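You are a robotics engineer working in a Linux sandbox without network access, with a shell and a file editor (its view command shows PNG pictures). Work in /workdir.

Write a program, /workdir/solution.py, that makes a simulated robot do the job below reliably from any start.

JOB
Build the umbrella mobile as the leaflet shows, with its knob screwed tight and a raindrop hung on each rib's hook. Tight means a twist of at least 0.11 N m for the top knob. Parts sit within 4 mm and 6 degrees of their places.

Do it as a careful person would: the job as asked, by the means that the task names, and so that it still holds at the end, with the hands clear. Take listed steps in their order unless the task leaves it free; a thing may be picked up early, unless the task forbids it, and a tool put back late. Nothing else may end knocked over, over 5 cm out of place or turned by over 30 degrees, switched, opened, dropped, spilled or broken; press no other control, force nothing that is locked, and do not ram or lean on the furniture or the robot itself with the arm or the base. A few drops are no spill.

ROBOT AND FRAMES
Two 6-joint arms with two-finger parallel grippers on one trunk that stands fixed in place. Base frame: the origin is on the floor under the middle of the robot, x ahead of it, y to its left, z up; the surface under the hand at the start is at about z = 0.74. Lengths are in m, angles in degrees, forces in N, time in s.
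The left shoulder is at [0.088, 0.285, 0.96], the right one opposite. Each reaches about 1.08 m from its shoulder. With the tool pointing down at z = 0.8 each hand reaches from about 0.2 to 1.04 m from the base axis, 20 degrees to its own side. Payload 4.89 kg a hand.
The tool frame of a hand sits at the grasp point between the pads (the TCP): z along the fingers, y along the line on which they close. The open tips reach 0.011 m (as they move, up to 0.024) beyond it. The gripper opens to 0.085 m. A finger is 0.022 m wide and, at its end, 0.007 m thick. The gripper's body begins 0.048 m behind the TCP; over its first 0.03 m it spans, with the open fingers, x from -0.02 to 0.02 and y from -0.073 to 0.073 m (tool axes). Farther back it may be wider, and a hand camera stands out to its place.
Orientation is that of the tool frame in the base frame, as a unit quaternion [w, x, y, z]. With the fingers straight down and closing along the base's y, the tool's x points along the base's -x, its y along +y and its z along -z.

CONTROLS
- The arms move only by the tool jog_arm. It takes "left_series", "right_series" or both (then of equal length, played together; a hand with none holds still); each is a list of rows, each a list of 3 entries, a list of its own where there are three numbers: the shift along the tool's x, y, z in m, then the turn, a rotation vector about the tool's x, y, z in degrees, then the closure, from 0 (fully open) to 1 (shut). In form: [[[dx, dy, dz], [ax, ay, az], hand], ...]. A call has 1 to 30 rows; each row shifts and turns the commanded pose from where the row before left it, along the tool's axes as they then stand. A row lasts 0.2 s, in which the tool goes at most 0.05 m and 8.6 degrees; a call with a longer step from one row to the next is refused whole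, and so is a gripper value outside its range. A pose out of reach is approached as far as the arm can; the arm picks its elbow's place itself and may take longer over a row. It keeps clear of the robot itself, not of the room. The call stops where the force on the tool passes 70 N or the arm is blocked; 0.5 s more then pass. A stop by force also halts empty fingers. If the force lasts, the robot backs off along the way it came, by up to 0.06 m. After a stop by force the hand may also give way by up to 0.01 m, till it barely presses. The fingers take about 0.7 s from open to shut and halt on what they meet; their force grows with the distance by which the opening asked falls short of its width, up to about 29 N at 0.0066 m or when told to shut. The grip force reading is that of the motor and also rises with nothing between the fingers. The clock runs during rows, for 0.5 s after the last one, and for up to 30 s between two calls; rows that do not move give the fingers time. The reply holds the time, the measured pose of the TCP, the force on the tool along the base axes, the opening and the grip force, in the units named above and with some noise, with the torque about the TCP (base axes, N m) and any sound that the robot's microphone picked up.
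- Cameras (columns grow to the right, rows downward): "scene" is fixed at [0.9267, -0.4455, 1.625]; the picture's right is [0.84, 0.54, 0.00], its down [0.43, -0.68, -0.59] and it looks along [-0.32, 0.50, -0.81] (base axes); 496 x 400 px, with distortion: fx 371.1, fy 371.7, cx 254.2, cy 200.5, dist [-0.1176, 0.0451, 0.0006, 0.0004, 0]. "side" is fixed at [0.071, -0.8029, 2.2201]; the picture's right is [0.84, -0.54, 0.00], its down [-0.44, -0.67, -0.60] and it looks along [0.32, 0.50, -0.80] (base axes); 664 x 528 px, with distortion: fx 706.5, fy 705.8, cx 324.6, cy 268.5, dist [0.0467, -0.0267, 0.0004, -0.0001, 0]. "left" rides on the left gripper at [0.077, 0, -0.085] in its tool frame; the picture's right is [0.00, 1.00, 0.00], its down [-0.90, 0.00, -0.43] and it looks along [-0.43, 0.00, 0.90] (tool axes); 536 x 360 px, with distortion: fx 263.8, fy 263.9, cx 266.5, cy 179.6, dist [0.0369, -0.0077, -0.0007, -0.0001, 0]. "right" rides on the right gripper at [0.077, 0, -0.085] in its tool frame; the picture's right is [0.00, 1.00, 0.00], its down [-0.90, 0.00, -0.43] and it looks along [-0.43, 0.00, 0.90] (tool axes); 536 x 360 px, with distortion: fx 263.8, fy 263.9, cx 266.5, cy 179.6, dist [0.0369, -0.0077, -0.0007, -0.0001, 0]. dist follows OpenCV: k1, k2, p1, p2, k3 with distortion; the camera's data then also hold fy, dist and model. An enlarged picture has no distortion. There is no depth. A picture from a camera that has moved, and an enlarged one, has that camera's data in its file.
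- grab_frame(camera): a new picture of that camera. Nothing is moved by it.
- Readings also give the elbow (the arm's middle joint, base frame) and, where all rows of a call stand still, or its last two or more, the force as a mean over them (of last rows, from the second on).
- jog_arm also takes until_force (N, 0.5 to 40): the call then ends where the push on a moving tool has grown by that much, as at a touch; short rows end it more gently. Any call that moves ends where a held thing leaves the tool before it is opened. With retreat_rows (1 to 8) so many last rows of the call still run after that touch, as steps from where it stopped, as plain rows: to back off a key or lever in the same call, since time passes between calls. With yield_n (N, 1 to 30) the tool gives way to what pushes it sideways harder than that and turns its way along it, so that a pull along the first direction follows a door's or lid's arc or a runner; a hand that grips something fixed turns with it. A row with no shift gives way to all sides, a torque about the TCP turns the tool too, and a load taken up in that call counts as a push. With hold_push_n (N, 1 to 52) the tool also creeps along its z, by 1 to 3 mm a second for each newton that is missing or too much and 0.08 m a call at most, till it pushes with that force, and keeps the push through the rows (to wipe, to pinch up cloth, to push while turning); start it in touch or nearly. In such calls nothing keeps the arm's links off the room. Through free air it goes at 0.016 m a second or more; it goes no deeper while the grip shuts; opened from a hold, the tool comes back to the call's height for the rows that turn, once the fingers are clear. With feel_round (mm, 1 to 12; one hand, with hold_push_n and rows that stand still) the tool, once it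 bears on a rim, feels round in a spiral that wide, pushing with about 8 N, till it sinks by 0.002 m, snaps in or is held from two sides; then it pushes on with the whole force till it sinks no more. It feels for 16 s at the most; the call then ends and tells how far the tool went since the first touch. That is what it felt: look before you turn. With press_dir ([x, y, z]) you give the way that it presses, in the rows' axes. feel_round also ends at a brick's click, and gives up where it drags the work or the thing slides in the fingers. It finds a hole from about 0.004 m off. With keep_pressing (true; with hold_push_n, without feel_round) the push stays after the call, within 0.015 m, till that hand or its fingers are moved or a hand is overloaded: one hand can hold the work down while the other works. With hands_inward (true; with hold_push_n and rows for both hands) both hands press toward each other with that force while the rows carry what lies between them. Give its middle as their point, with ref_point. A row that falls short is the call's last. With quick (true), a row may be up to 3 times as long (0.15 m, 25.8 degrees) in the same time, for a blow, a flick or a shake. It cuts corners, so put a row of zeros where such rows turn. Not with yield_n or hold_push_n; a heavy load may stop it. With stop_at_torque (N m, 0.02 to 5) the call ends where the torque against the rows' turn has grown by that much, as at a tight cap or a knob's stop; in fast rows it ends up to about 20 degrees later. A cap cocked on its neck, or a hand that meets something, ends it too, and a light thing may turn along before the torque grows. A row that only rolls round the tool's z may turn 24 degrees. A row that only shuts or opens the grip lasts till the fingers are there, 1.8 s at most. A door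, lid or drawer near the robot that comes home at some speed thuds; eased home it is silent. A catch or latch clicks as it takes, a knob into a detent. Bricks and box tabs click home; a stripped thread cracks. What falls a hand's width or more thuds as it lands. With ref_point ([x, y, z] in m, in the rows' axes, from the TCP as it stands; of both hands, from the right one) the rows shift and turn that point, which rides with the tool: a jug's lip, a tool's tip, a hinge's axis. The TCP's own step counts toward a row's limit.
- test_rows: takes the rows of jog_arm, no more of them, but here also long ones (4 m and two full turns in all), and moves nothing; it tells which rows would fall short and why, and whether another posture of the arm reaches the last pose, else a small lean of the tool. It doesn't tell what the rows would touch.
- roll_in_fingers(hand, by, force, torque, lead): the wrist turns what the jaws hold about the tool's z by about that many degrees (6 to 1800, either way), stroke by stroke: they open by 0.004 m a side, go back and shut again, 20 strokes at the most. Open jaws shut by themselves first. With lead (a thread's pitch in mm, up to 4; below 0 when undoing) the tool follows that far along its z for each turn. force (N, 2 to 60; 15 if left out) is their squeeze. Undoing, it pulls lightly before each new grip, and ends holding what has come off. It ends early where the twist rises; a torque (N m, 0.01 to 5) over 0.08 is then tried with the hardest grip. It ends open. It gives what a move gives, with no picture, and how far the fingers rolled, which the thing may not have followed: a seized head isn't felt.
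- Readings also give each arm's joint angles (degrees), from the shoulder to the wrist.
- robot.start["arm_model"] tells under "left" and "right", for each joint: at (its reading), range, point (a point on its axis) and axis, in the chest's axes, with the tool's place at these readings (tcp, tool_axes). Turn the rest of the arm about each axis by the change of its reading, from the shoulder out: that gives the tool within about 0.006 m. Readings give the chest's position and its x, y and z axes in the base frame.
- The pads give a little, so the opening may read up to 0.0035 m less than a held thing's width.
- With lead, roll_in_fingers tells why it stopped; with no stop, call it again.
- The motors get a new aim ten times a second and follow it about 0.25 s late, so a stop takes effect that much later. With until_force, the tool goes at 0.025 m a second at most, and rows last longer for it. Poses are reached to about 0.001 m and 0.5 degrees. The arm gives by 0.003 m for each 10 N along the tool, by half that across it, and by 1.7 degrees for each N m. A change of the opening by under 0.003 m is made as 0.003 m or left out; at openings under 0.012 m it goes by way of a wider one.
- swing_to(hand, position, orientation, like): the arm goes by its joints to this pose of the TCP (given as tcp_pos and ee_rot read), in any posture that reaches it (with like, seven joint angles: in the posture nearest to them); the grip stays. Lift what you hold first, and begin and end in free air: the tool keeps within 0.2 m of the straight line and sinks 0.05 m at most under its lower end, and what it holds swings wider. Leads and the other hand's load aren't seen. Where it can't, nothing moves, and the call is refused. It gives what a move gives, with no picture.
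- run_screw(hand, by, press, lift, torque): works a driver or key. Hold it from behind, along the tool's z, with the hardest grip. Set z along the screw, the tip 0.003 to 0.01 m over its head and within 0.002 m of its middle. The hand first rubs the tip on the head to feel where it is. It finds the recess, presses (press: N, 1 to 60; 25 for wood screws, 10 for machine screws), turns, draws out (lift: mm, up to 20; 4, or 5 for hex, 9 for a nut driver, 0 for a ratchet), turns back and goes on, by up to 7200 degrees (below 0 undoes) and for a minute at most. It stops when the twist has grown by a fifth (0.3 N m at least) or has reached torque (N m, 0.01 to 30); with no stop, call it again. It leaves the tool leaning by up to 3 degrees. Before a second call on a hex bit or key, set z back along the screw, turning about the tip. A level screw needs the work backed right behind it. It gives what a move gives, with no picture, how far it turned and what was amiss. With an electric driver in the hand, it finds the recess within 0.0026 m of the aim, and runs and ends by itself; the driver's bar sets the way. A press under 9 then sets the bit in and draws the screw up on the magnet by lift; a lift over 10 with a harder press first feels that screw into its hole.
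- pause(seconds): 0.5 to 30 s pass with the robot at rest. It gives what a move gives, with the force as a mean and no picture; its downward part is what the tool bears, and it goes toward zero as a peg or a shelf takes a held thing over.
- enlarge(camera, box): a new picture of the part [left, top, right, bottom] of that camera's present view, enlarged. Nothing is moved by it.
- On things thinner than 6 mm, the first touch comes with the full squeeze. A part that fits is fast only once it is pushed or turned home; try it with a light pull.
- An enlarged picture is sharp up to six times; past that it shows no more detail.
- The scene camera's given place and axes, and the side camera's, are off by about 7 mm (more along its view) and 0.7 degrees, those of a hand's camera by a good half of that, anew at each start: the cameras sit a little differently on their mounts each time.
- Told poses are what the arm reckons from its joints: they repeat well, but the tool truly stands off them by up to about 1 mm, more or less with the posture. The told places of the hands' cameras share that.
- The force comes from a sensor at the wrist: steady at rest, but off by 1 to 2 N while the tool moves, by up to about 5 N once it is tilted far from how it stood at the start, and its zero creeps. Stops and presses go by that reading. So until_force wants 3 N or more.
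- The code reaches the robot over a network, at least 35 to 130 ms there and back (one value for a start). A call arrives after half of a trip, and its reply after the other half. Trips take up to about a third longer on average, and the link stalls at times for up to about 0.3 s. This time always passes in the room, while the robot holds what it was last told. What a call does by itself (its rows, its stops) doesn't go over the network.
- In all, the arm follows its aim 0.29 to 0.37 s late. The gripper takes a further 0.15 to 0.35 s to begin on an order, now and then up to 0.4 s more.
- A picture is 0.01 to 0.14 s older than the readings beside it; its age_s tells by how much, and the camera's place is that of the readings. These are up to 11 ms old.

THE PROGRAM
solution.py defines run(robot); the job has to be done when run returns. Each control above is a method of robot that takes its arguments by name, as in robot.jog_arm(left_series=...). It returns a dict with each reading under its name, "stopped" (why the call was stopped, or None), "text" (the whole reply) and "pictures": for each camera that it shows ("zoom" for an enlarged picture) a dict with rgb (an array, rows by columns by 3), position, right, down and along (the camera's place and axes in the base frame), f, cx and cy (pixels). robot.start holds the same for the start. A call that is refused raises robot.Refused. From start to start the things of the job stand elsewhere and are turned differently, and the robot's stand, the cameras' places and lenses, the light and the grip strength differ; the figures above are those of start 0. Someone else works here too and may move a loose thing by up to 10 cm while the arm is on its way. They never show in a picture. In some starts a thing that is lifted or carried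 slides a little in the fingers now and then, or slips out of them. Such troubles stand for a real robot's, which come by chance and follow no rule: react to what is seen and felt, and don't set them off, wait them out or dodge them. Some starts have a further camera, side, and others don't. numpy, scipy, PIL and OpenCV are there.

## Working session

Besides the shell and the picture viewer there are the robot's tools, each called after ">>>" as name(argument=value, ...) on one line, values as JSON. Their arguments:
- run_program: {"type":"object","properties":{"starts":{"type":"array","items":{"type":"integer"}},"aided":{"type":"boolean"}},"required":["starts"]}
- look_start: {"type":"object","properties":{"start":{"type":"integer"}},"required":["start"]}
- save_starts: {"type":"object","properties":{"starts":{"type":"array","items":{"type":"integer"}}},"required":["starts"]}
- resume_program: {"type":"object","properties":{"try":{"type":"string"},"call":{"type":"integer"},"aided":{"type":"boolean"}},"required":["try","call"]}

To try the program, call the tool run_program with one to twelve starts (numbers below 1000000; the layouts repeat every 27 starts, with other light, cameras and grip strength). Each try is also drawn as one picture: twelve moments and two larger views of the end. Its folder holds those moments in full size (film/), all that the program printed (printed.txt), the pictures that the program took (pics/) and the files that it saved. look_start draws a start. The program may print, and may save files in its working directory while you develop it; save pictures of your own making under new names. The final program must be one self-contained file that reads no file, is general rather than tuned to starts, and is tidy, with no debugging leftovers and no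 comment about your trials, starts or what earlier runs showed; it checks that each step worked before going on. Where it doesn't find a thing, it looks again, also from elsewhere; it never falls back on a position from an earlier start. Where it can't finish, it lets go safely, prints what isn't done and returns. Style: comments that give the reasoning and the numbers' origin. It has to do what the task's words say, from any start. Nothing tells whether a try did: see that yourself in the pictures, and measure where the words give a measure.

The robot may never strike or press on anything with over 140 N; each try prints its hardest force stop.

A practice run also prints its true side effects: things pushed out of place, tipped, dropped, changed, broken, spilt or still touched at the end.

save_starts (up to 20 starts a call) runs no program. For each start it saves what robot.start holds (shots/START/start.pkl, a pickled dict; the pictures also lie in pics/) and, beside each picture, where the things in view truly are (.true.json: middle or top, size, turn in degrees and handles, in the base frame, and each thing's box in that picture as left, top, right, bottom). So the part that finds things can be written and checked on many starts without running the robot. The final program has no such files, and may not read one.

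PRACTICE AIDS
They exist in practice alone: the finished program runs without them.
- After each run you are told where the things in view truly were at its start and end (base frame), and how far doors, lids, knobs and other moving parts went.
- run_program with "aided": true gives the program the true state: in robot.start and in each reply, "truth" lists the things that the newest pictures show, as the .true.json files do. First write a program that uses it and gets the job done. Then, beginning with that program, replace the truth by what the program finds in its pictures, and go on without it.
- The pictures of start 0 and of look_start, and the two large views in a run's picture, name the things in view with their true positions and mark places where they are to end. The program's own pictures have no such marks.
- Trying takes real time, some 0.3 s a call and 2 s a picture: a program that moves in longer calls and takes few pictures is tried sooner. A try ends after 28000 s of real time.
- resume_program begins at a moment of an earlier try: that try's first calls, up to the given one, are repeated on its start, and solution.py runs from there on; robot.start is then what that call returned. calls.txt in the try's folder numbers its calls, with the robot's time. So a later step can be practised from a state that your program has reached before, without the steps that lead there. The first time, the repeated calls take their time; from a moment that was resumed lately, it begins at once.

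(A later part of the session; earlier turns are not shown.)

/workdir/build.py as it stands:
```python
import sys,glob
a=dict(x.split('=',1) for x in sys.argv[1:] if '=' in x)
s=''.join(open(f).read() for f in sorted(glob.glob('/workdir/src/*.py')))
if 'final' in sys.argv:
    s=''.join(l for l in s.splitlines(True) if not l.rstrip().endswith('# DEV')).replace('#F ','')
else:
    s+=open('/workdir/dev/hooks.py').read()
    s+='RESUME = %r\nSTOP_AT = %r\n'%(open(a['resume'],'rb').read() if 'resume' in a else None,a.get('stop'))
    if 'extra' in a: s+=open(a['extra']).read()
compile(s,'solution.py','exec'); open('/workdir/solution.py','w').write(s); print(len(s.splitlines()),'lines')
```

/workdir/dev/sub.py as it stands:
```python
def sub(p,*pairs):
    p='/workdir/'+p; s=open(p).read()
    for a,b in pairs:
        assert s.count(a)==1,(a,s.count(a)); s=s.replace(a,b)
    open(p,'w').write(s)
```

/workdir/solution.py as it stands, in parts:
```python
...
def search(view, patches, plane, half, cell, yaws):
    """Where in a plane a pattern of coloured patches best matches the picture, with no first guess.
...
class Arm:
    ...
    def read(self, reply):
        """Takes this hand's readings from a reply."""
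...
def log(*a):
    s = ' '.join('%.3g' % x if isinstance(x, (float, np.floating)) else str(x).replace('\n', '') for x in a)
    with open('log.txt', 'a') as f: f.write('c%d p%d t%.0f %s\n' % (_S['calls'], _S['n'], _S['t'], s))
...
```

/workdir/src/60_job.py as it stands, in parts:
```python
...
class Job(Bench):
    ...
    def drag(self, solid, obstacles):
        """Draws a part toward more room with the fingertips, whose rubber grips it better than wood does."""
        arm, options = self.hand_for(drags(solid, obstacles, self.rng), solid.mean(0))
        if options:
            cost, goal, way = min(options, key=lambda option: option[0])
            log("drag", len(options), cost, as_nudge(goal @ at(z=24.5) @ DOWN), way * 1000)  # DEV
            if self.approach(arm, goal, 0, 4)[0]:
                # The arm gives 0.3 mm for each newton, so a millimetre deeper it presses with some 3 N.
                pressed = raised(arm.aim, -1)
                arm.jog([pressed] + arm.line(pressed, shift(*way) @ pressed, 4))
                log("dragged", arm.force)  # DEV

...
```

>>> resume_program(try="028_start165", call=369)

```text
start 165: the program ran to its end; ended at 1638 s after 286 calls; force stops 0; side effects: none; picture: runs/031_start165/film.png
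truly, at the start (base frame, m): puddle base middle [0.454, 0.01, 0.758], turned -28.0 degrees; plywood duck middle [0.485, -0.328, 0.772], turned -100.0 degrees; plywood duck middle [0.53, -0.336, 0.772], turned -100.0 degrees; plywood splash middle [0.575, -0.343, 0.772], turned -100.0 degrees; plywood splash middle [0.621, -0.351, 0.772], turned -100.0 degrees; mobile mast middle [0.667, -0.223, 0.849], turned -100.0 degrees; slotted hub middle [0.519, -0.212, 0.772], turned -100.0 degrees; umbrella rib middle [0.521, 0.233, 0.782], turned -92.0 degrees; hanging raindrop middle [0.524, 0.348, 0.781], turned -92.0 degrees; umbrella rib middle [0.557, 0.232, 0.782], turned -92.0 degrees; hanging raindrop middle [0.56, 0.347, 0.781], turned -92.0 degrees; umbrella rib middle [0.592, 0.231, 0.782], turned -92.0 degrees; hanging raindrop middle [0.596, 0.346, 0.781], turned -92.0 degrees; umbrella rib middle [0.628, 0.23, 0.782], turned -92.0 degrees; hanging raindrop middle [0.632, 0.345, 0.781], turned -92.0 degrees; umbrella rib middle [0.664, 0.228, 0.782], turned -92.0 degrees
truly, at the end (base frame, m): puddle base middle [0.514, -0.003, 0.758], turned -24.0 degrees; plywood duck middle [0.532, -0.061, 0.774], turned -24.0 degrees; plywood duck middle [0.446, -0.022, 0.774], turned -24.0 degrees; plywood splash middle [0.568, 0.006, 0.774], turned 156.0 degrees; plywood splash middle [0.473, 0.049, 0.774], turned 156.0 degrees; mobile mast middle [0.507, -0.003, 0.853], turned -84.0 degrees; slotted hub middle [0.507, -0.004, 0.89], turned -84.0 degrees; umbrella rib middle [0.564, -0.029, 0.903], turned -24.0 degrees; hanging raindrop middle [0.523, 0.349, 0.781], turned -92.0 degrees; umbrella rib middle [0.45, 0.021, 0.903], turned 156.0 degrees; hanging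 raindrop middle [0.559, 0.348, 0.781], turned -92.0 degrees; umbrella rib middle [0.557, 0.033, 0.903], turned 36.0 degrees; hanging raindrop middle [0.595, 0.347, 0.781], turned -92.0 degrees; umbrella rib middle [0.457, -0.041, 0.903], turned -144.0 degrees; hanging raindrop middle [0.631, 0.345, 0.781], turned -92.0 degrees; umbrella rib middle [0.5, 0.058, 0.903], turned 96.0 degrees
Trouble: there was no getting hold of the rib 5 where it lay.
Trouble: the fingers missed the rib 5.
Trouble: there was no getting hold of the rib 5 where it lay.
Trouble: there was no getting hold of the rib 5 where it lay.
Trouble: the fingers missed the rib 5.
Trouble: the rib 5 has slipped out of the fingers.
Trouble: there was no getting hold of the rib 5 where it lay.
Trouble: the fingers missed the rib 5.
```

```bash
cd /workdir && grep -v "guess" runs/031_start165/log.txt | cut -c1-200
```

```text
c369 p92 t804 == checkpoint rib 5 lost
c372 p93 t813 find base 0.7 [[0.51]] [0.4982 -0.0112 0.7618 yaw -28.91]
c374 p94 t817 find rack 0.7 [[0.87]] [0.6093 0.2680 0.7485 yaw -92.05]
c374 p94 t817 wall 0.595
c377 p95 t825 find tray 0.7 [[1.]] [0.5758 -0.2742 0.7604 yaw -100.26]
c383 p98 t839 locate rib 5 [ 0.58 -0.04  0.77] 0.74 [531.24 -30.71 783.6  -42.76  12.67  -0.52]
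c389 p101 t854 closer rib 5 [ 0.58 -0.03  0.78] 0.659 [531.24 -30.75 783.35 -42.29  12.27  -0.92]
c390 p101 t862 drag 39 -13.5 [606.39 -52.08 760.33  21.38 -18.24  93.91] [39.8   3.97  0.  ]
c395 p101 t883 dragged [-0.5  0.2  0.9]
c395 p101 t883 TROUBLE there was no getting hold of the rib 5 where it lay
c400 p102 t898 find base 0.7 [[0.53]] [0.4984 -0.0112 0.7615 yaw -28.83]
c402 p103 t903 find rack 0.7 [[0.87]] [0.6097 0.2682 0.7488 yaw -92.00]
c402 p103 t903 wall 0.595
c405 p104 t911 find tray 0.7 [[1.]] [0.5755 -0.2745 0.7606 yaw -100.26]
c411 p107 t924 locate rib 5 [ 0.58 -0.03  0.77] 0.602 [532.96 -34.85 784.45 -42.68  12.12   4.74]
c417 p110 t938 closer rib 5 [ 0.58 -0.03  0.78] 0.794 [532.68 -35.   784.63 -42.56  11.93   4.77]
c418 p110 t946 gather rib 5 left 2 5.27 4 [  50.02    0.     48.88   -0.   -166.86   -0.  ] False
c423 p110 t963 reached False -3.88 [-1.8  0.6  1.3]
c425 p110 t967 STOPPED jog_arm stopped in row 2 (left hand): the held thing left the tool; the commanded pose is now the measured one
c425 p110 t967 gripped rib 5 0 4 [-0.57  0.69  4.44]
c426 p110 t968 TROUBLE the fingers missed the rib 5
c430 p111 t978 find base 0.7 [[0.52]] [0.4982 -0.0113 0.7616 yaw -29.25]
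c432 p112 t982 find rack 0.7 [[0.88]] [0.6095 0.2680 0.7482 yaw -92.02]
c432 p112 t982 wall 0.595
c435 p113 t990 find tray 0.7 [[1.]] [0.5759 -0.2744 0.7604 yaw -100.27]
c441 p116 t1003 locate rib 5 [ 0.58 -0.03  0.77] 0.682 [534.14 -33.66 784.24 -47.96  15.55  -0.95]
c447 p119 t1018 closer rib 5 [ 0.58 -0.04  0.77] 0.59 [534.3  -33.32 784.14 -48.    15.66  -1.13]
c448 p119 t1027 drag 37 -15.8 [602.28 -45.09 769.88  46.43 -24.69 104.98] [39.89 -2.96  0.  ]
c453 p119 t1049 dragged [0.5 1.3 0.1]
c453 p119 t1049 TROUBLE there was no getting hold of the rib 5 where it lay
c455 p119 t1055 == checkpoint rib 5 lost
c458 p120 t1064 find base 0.7 [[0.51]] [0.4984 -0.0110 0.7616 yaw -28.93]
c460 p121 t1069 find rack 0.7 [[0.87]] [0.6093 0.2682 0.7485 yaw -91.98]
c460 p121 t1069 wall 0.595
c463 p122 t1077 find tray 0.7 [[1.]] [0.5756 -0.2743 0.7605 yaw -100.28]
c469 p125 t1090 locate rib 5 [ 0.58 -0.04  0.77] 0.652 [534.88 -31.28 784.31 -46.65  15.88  -2.3 ]
c475 p128 t1107 closer rib 5 [ 0.58 -0.04  0.77] 0.845 [534.89 -31.12 784.41 -46.04  15.8   -2.48]
c476 p128 t1116 drag 38 -19.8 [586.63 -28.82 792.61  15.96  20.93  62.74] [39.18  8.07  0.  ]
c482 p128 t1139 dragged [-0.8  0.6 -1.1]
c482 p128 t1139 TROUBLE there was no getting hold of the rib 5 where it lay
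c487 p129 t1154 find base 0.7 [[0.5]] [0.4983 -0.0111 0.7614 yaw -29.19]
c489 p130 t1158 find rack 0.7 [[0.87]] [0.6094 0.2680 0.7485 yaw -92.02]
c489 p130 t1158 wall 0.595
c492 p131 t1166 find tray 0.7 [[1.]] [0.5757 -0.2744 0.7607 yaw -100.26]
c498 p134 t1181 locate rib 5 [ 0.58 -0.04  0.77] 0.836 [529.96 -45.82 764.42 -89.72  -0.64   0.82]
c504 p137 t1198 closer rib 5 [ 0.58 -0.04  0.76] 0.81 [530.24 -45.93 764.5  -89.64  -0.68   0.83]
c504 p137 t1198 gather rib 5 right 20 6.25 38 [ 61.54 -21.86  -2.07 -78.27   0.2   44.95] False
c509 p137 t1216 reached True 2.41 [ 1.2 -0.2  0.6]
c511 p137 t1219 gripped rib 5 26.8 38 [0.79 0.48 1.24]
c512 p137 t1221 TROUBLE the fingers missed the rib 5
c517 p138 t1238 find base 0.7 [[0.51]] [0.4981 -0.0111 0.7614 yaw -29.19]
c519 p139 t1242 find rack 0.7 [[0.86]] [0.6095 0.2680 0.7487 yaw -92.01]
c519 p139 t1242 wall 0.595
c522 p140 t1250 find tray 0.7 [[1.]] [0.5755 -0.2743 0.7606 yaw -100.26]
c528 p143 t1264 locate rib 5 [ 0.58 -0.04  0.77] 0.812 [525.11 -41.87 764.2  -89.72   3.38  -3.4 ]
c535 p146 t1285 closer rib 5 [ 0.57 -0.04  0.76] 0.799 [525.51 -41.92 764.75 -90.08   3.69  -3.17]
c535 p146 t1285 gather rib 5 right 16 5.99 31.9 [104.06 -14.3  -29.57 -64.01  23.6   63.96] False
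c538 p146 t1302 reached False -2.59 [-0.5  0.1  0.7]
c540 p146 t1306 gripped rib 5 30 31.9 [-3.57 -2.89  1.7 ]
c541 p146 t1307 STOPPED jog_arm stopped in row 4 (right hand): the held thing left the tool; the commanded pose is now the measured one
c541 p146 t1307 TROUBLE the rib 5 has slipped out of the fingers
c546 p147 t1321 find base 0.7 [[0.63]] [0.5068 -0.0035 0.7614 yaw -24.02]
c548 p148 t1325 find rack 0.7 [[0.87]] [0.6096 0.2683 0.7487 yaw -92.01]
c548 p148 t1325 wall 0.595
c551 p149 t1333 find tray 0.7 [[1.]] [0.5755 -0.2744 0.7604 yaw -100.26]
c557 p152 t1347 locate rib 5 [ 0.58 -0.04  0.77] 0.89 [576.26 -26.47 773.2  -91.15  40.33  -9.52]
c564 p155 t1368 closer rib 5 [ 0.62 -0.05  0.76] 0.636 [576.5  -27.13 774.05 -91.37  40.24  -9.36]
c564 p155 t1368 drag 68 -41.5 [ 643.72 -100.45  753.43    0.      0.    127.46] [ 18.68 -35.37   0.  ]
c569 p155 t1388 TROUBLE there was no getting hold of the rib 5 where it lay
c574 p156 t1405 find base 0.7 [[0.63]] [0.5067 -0.0035 0.7614 yaw -24.11]
c576 p157 t1409 find rack 0.7 [[0.87]] [0.6094 0.2679 0.7487 yaw -92.04]
c576 p157 t1409 wall 0.595
c579 p158 t1417 find tray 0.7 [[1.]] [0.5758 -0.2744 0.7605 yaw -100.28]
c585 p161 t1430 locate rib 5 [ 0.62 -0.05  0.77] 0.788 [576.48 -26.73 773.01 -90.47  39.43  -9.55]
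c591 p164 t1449 closer rib 5 [ 0.62 -0.05  0.76] 0.852 [576.55 -26.81 773.59 -91.35  39.95  -8.8 ]
c591 p164 t1449 gather rib 5 right 49 6.12 39.6 [ 59.91 -14.46  -2.5  -72.41   0.26  21.18] False
c595 p164 t1466 reached False -1.85 [ 2.1 -1.3  1.1]
c597 p164 t1469 gripped rib 5 28.1 39.6 [ 0.63  0.32 -0.31]
c598 p164 t1471 TROUBLE the fingers missed the rib 5
c603 p165 t1487 find base 0.7 [[0.65]] [0.5068 -0.0034 0.7616 yaw -24.03]
c605 p166 t1491 find rack 0.7 [[0.87]] [0.6094 0.2681 0.7486 yaw -92.06]
c605 p166 t1491 wall 0.595
c608 p167 t1499 find tray 0.7 [[1.]] [0.5753 -0.2744 0.7605 yaw -100.27]
c614 p170 t1514 locate rib 5 [ 0.62 -0.05  0.77] 0.831 [571.32 -53.79 768.73 -83.56  20.91  -2.3 ]
c620 p173 t1533 closer rib 5 [ 0.62 -0.06  0.76] 0.763 [571.33 -53.54 769.4  -83.68  21.06  -1.94]
c620 p173 t1533 gather rib 5 right 195 3.7 37.9 [ 57.93 -15.58  -2.27 -75.02  17.19  40.28] False
c623 p173 t1549 reached False -3.19 [-0.3  0.1  0.1]
c625 p173 t1552 gripped rib 5 37.6 37.9 [-0.23 -0.13  0.24]
c626 p173 t1559 lifted -0.03
c632 p175 t1573 inspect rib 5 [ 2.76 -0.29 -1.16  0.87 -0.61 -0.98] [0.45 0.58]
c632 p175 t1573 pass rib 5 21 0.835 4 [  30.12    0.     29.17   -0.   -168.     -0.  ] 143 -2.92
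c639 p175 t1598 gripped rib 5 4 4 [0.3  1.52 1.56]
c645 p176 t1616 pad [ 0.21  0.   -0.42 -0.    0.   -0.  ] [[0.42]]
c645 p176 t1616 inspect rib 5 [ 2.25  0.   -1.06 -0.    0.48 -0.  ] [0.78]
c646 p177 t1616 top [0.   0.   0.18 0.23 0.55 0.29] [0.47]
c650 p177 t1628 felt rib 5 6 [0. 0. 0. 0. 0. 0.] True [0.64 0.17 0.65] [0.8 1.  1.3]
c655 p178 t1638 confirm rib 5 left [1.89 1.47] [[0.83]] 0.641
c655 p178 t1638 == checkpoint cap stored
c655 p178 t1638 END cpu 76
```

```bash
cd /workdir
python3 build.py final && awk 'length>120{print FILENAME": "FNR": "length}' solution.py; python3 -m pyflakes solution.py 2>&1 | head; python3 - <<'E'
import ast,re,collections
s=open('/workdir/solution.py').read(); t=ast.parse(s)
names=collections.Counter(re.findall(r'[A-Za-z_]\w*',re.sub(r'#.*','',s)))
for n in ast.walk(t):
    if isinstance(n,(ast.FunctionDef,ast.ClassDef)) and names[n.name]<2: print('unused def',n.name)
    if isinstance(n,ast.Name) and isinstance(n.ctx,ast.Store) and names[n.id]<2: print('unused',n.id)
for f in ast.walk(t):
    if isinstance(f,ast.FunctionDef):
        st={n.id for n in ast.walk(f) if isinstance(n,ast.Name) and isinstance(n.ctx,ast.Store)}|{a.arg for a in f.args.args}
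        ld={n.id for n in ast.walk(f) if isinstance(n,ast.Name) and isinstance(n.ctx,ast.Load)}
        u=st-ld-{'_','self'}
        if u: print(f.name,u)
print([l for l in s.splitlines() if re.search(r'\b(log|DEV|trial|start \d|run \d|checkpoint|restore)\b',l)])
E
```

```text
2092 lines
solution.py: 1916: 121
python3.13: No module named pyflakes
unused def __str__
seen_from {'eye'}
drag {'cost'}
['    r, g, b = np.moveaxis(np.log(rgb + 12.0), -1, 0)']
```

```bash
cd /workdir && sed -n 1916p solution.py && python3 - <<'E'
exec(open('/workdir/dev/sub.py').read())
sub('src/60_job.py',
("""        \"\"\"Ends the step. The part may sit in the fingers otherwise than it seems, so now and then it is gripped anew.\"\"\"""",
 """        \"\"\"Ends the step. The part may not sit in the fingers as it seems to, so now and then it is gripped anew.\"\"\""""),
("""            cost, goal, way = min(options, key=lambda option: option[0])
            log("drag", len(options), cost, as_nudge""","""            _, goal, way = min(options, key=lambda option: option[0])
            log("drag", arm.name, len(options), _, as_nudge"""))
E
python3 build.py final && awk 'length>120{print FILENAME": "FNR": "length}' solution.py
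```

```text
        """Ends the step. The part may sit in the fingers otherwise than it seems, so now and then it is gripped anew."""
2092 lines
```

>>> run_program(starts=[189,190])

```text
start 189: the program ran to its end; ended at 1137 s after 488 calls; force stops 0; side effects: none; picture: runs/032_start189/film.png
truly, at the start (base frame, m): puddle base middle [0.659, 0.022, 0.758], turned -18.0 degrees; plywood duck middle [0.6, -0.352, 0.772], turned -54.0 degrees; plywood duck middle [0.637, -0.326, 0.772], turned -54.0 degrees; plywood splash middle [0.674, -0.299, 0.772], turned -54.0 degrees; plywood splash middle [0.712, -0.272, 0.772], turned -54.0 degrees; mobile mast middle [0.653, -0.149, 0.849], turned -54.0 degrees; slotted hub middle [0.541, -0.246, 0.772], turned -54.0 degrees; umbrella rib middle [0.634, 0.234, 0.782], turned -92.0 degrees; hanging raindrop middle [0.639, 0.349, 0.781], turned -92.0 degrees; umbrella rib middle [0.67, 0.233, 0.782], turned -92.0 degrees; hanging raindrop middle [0.675, 0.348, 0.781], turned -92.0 degrees; umbrella rib middle [0.706, 0.231, 0.782], turned -92.0 degrees; hanging raindrop middle [0.711, 0.346, 0.781], turned -92.0 degrees; umbrella rib middle [0.742, 0.23, 0.782], turned -92.0 degrees; hanging raindrop middle [0.747, 0.345, 0.781], turned -92.0 degrees; umbrella rib middle [0.778, 0.228, 0.782], turned -92.0 degrees
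truly, at the end (base frame, m): puddle base middle [0.659, 0.022, 0.758], turned -18.0 degrees; plywood duck middle [0.682, -0.034, 0.774], turned -18.0 degrees; plywood duck middle [0.593, -0.004, 0.774], turned -18.0 degrees; plywood splash middle [0.711, 0.037, 0.774], turned -18.0 degrees; plywood splash middle [0.612, 0.069, 0.774], turned 162.0 degrees; mobile mast middle [0.651, 0.021, 0.853], turned -79.0 degrees; slotted hub middle [0.651, 0.021, 0.89], turned -17.0 degrees; umbrella rib middle [0.711, 0.002, 0.904], turned -17.0 degrees; hanging raindrop middle [0.75, -0.01, 0.875], turned 74.0 degrees; umbrella rib middle [0.592, 0.038, 0.905], turned 163.0 degrees; hanging raindrop middle [0.552, 0.05, 0.878], turned 73.0 degrees; umbrella rib middle [0.696, 0.063, 0.904], turned 43.0 degrees; hanging raindrop middle [0.726, 0.092, 0.876], turned 133.0 degrees; umbrella rib middle [0.606, -0.022, 0.905], turned -137.0 degrees; hanging raindrop middle [0.576, -0.049, 0.878], turned 132.0 degrees; umbrella rib middle [0.637, 0.081, 0.905], turned 104.0 degrees
The mobile is built and its knob is tight.

start 190: the program ran to its end; ended at 1147 s after 500 calls; force stops 0; side effects: none; picture: runs/032_start190/film.png
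truly, at the start (base frame, m): puddle base middle [0.747, -0.039, 0.758], turned 6.0 degrees; plywood duck middle [0.673, -0.347, 0.772], turned -87.0 degrees; plywood duck middle [0.719, -0.345, 0.772], turned -87.0 degrees; plywood splash middle [0.765, -0.342, 0.772], turned -87.0 degrees; plywood splash middle [0.811, -0.339, 0.772], turned -87.0 degrees; mobile mast middle [0.828, -0.204, 0.849], turned -87.0 degrees; slotted hub middle [0.681, -0.226, 0.772], turned -87.0 degrees; umbrella rib middle [0.541, 0.255, 0.782], turned -118.0 degrees; hanging raindrop middle [0.596, 0.356, 0.781], turned -118.0 degrees; umbrella rib middle [0.573, 0.238, 0.782], turned -118.0 degrees; hanging raindrop middle [0.627, 0.339, 0.781], turned -118.0 degrees; umbrella rib middle [0.604, 0.221, 0.782], turned -118.0 degrees; hanging raindrop middle [0.659, 0.322, 0.781], turned -118.0 degrees; umbrella rib middle [0.636, 0.204, 0.782], turned -118.0 degrees; hanging raindrop middle [0.691, 0.305, 0.781], turned -118.0 degrees; umbrella rib middle [0.668, 0.186, 0.782], turned -118.0 degrees
truly, at the end (base frame, m): puddle base middle [0.667, -0.02, 0.758], turned 6.0 degrees; plywood duck middle [0.712, -0.061, 0.774], turned 6.0 degrees; plywood duck middle [0.619, -0.071, 0.774], turned 6.0 degrees; plywood splash middle [0.709, 0.015, 0.774], turned 6.0 degrees; plywood splash middle [0.606, 0.004, 0.774], turned -174.0 degrees; mobile mast middle [0.661, -0.025, 0.853], turned -53.0 degrees; slotted hub middle [0.661, -0.025, 0.89], turned -54.0 degrees; umbrella rib middle [0.723, -0.018, 0.904], turned 6.0 degrees; hanging raindrop middle [0.764, -0.013, 0.876], turned 96.0 degrees; umbrella rib middle [0.6, -0.032, 0.905], turned -174.0 degrees; hanging raindrop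 middle [0.558, -0.035, 0.877], turned 96.0 degrees; umbrella rib middle [0.686, 0.032, 0.906], turned 67.0 degrees; hanging raindrop middle [0.703, 0.071, 0.878], turned 156.0 degrees; umbrella rib middle [0.636, -0.082, 0.904], turned -114.0 degrees; hanging raindrop middle [0.619, -0.119, 0.876], turned 156.0 degrees; umbrella rib middle [0.625, 0.025, 0.906], turned 126.0 degrees
The mobile is built and its knob is tight.
```

View /workdir/runs/032_start190/film.png

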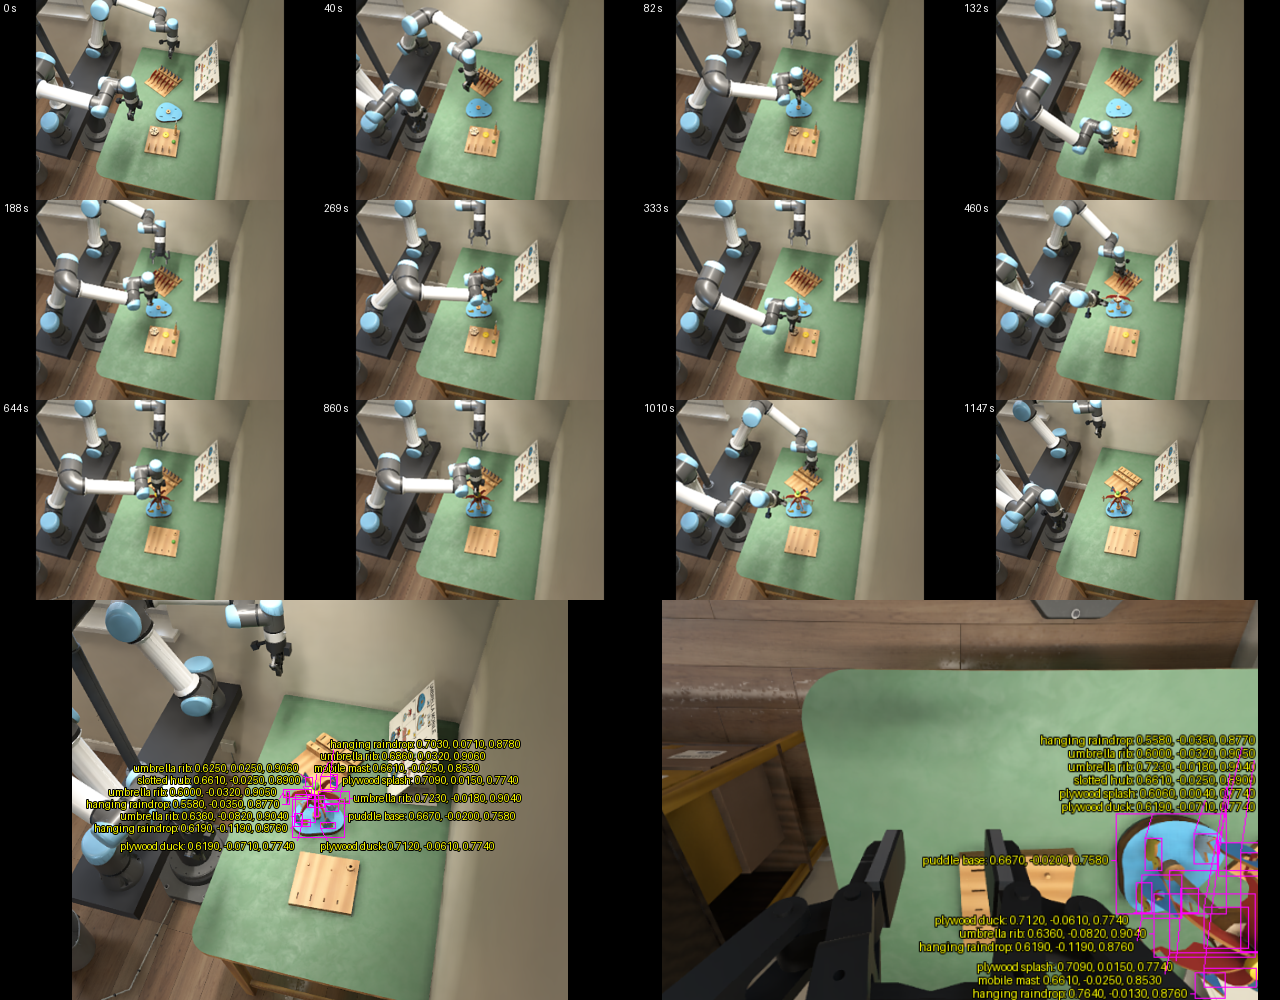

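```bash
cd /workdir && ls runs/032_start190 runs/032_start190/film; tail -c 1500 runs/032_start190/calls.txt
```

```text
runs/032_start190:
calls.txt
film
film.png
pics
printed.txt
solution.py

runs/032_start190/film:
00_0s.png
01_40s.png
02_82s.png
03_132s.png
04_188s.png
05_269s.png
06_333s.png
07_460s.png
08_644s.png
09_860s.png
10_1010s.png
11_1147s.png
 jog_arm
430 1019.5 s jog_arm
431 1019.6 s enlarge
432 1023.1 s jog_arm
433 1026.7 s jog_arm
434 1026.8 s enlarge
435 1028.2 s jog_arm
436 1029.6 s jog_arm
437 1032.0 s jog_arm
438 1033.8 s jog_arm
439 1035.4 s jog_arm
440 1037.4 s jog_arm
441 1039.4 s jog_arm
442 1039.5 s enlarge
443 1044.9 s jog_arm
444 1045.0 s enlarge
445 1046.4 s jog_arm
446 1047.8 s jog_arm
447 1049.2 s jog_arm
448 1052.0 s jog_arm
449 1053.6 s jog_arm
450 1055.6 s jog_arm
451 1058.0 s jog_arm
452 1062.2 s jog_arm
453 1062.3 s enlarge
454 1066.1 s jog_arm
455 1069.7 s jog_arm
456 1069.8 s enlarge
457 1071.2 s jog_arm
458 1073.7 s jog_arm
459 1075.4 s jog_arm
460 1077.0 s jog_arm
461 1079.0 s jog_arm
462 1081.0 s jog_arm
463 1081.1 s enlarge
464 1085.8 s jog_arm
465 1085.9 s enlarge
466 1087.3 s jog_arm
467 1090.1 s jog_arm
468 1091.9 s jog_arm
469 1093.9 s jog_arm
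470 1096.2 s jog_arm
471 1100.5 s jog_arm
472 1100.6 s enlarge
473 1104.4 s jog_arm
474 1108.0 s jog_arm
475 1108.1 s enlarge
476 1109.5 s jog_arm
477 1110.9 s jog_arm
478 1112.3 s jog_arm
479 1114.7 s jog_arm
480 1116.5 s jog_arm
481 1118.1 s jog_arm
482 1120.1 s jog_arm
483 1122.1 s jog_arm
484 1126.5 s jog_arm
485 1126.6 s enlarge
486 1126.8 s enlarge
487 1130.4 s jog_arm
488 1130.5 s enlarge
489 1130.7 s enlarge
490 1130.8 s enlarge
491 1130.9 s enlarge
492 1134.6 s jog_arm
493 1134.7 s enlarge
494 1137.9 s jog_arm
495 1138.0 s enlarge
496 1138.2 s enlarge
497 1138.3 s enlarge
498 1138.5 s enlarge
499 1142.7 s jog_arm
500 1146.9 s jog_arm
```

```bash
cd /workdir && python3 build.py
```

```text
2188 lines
```

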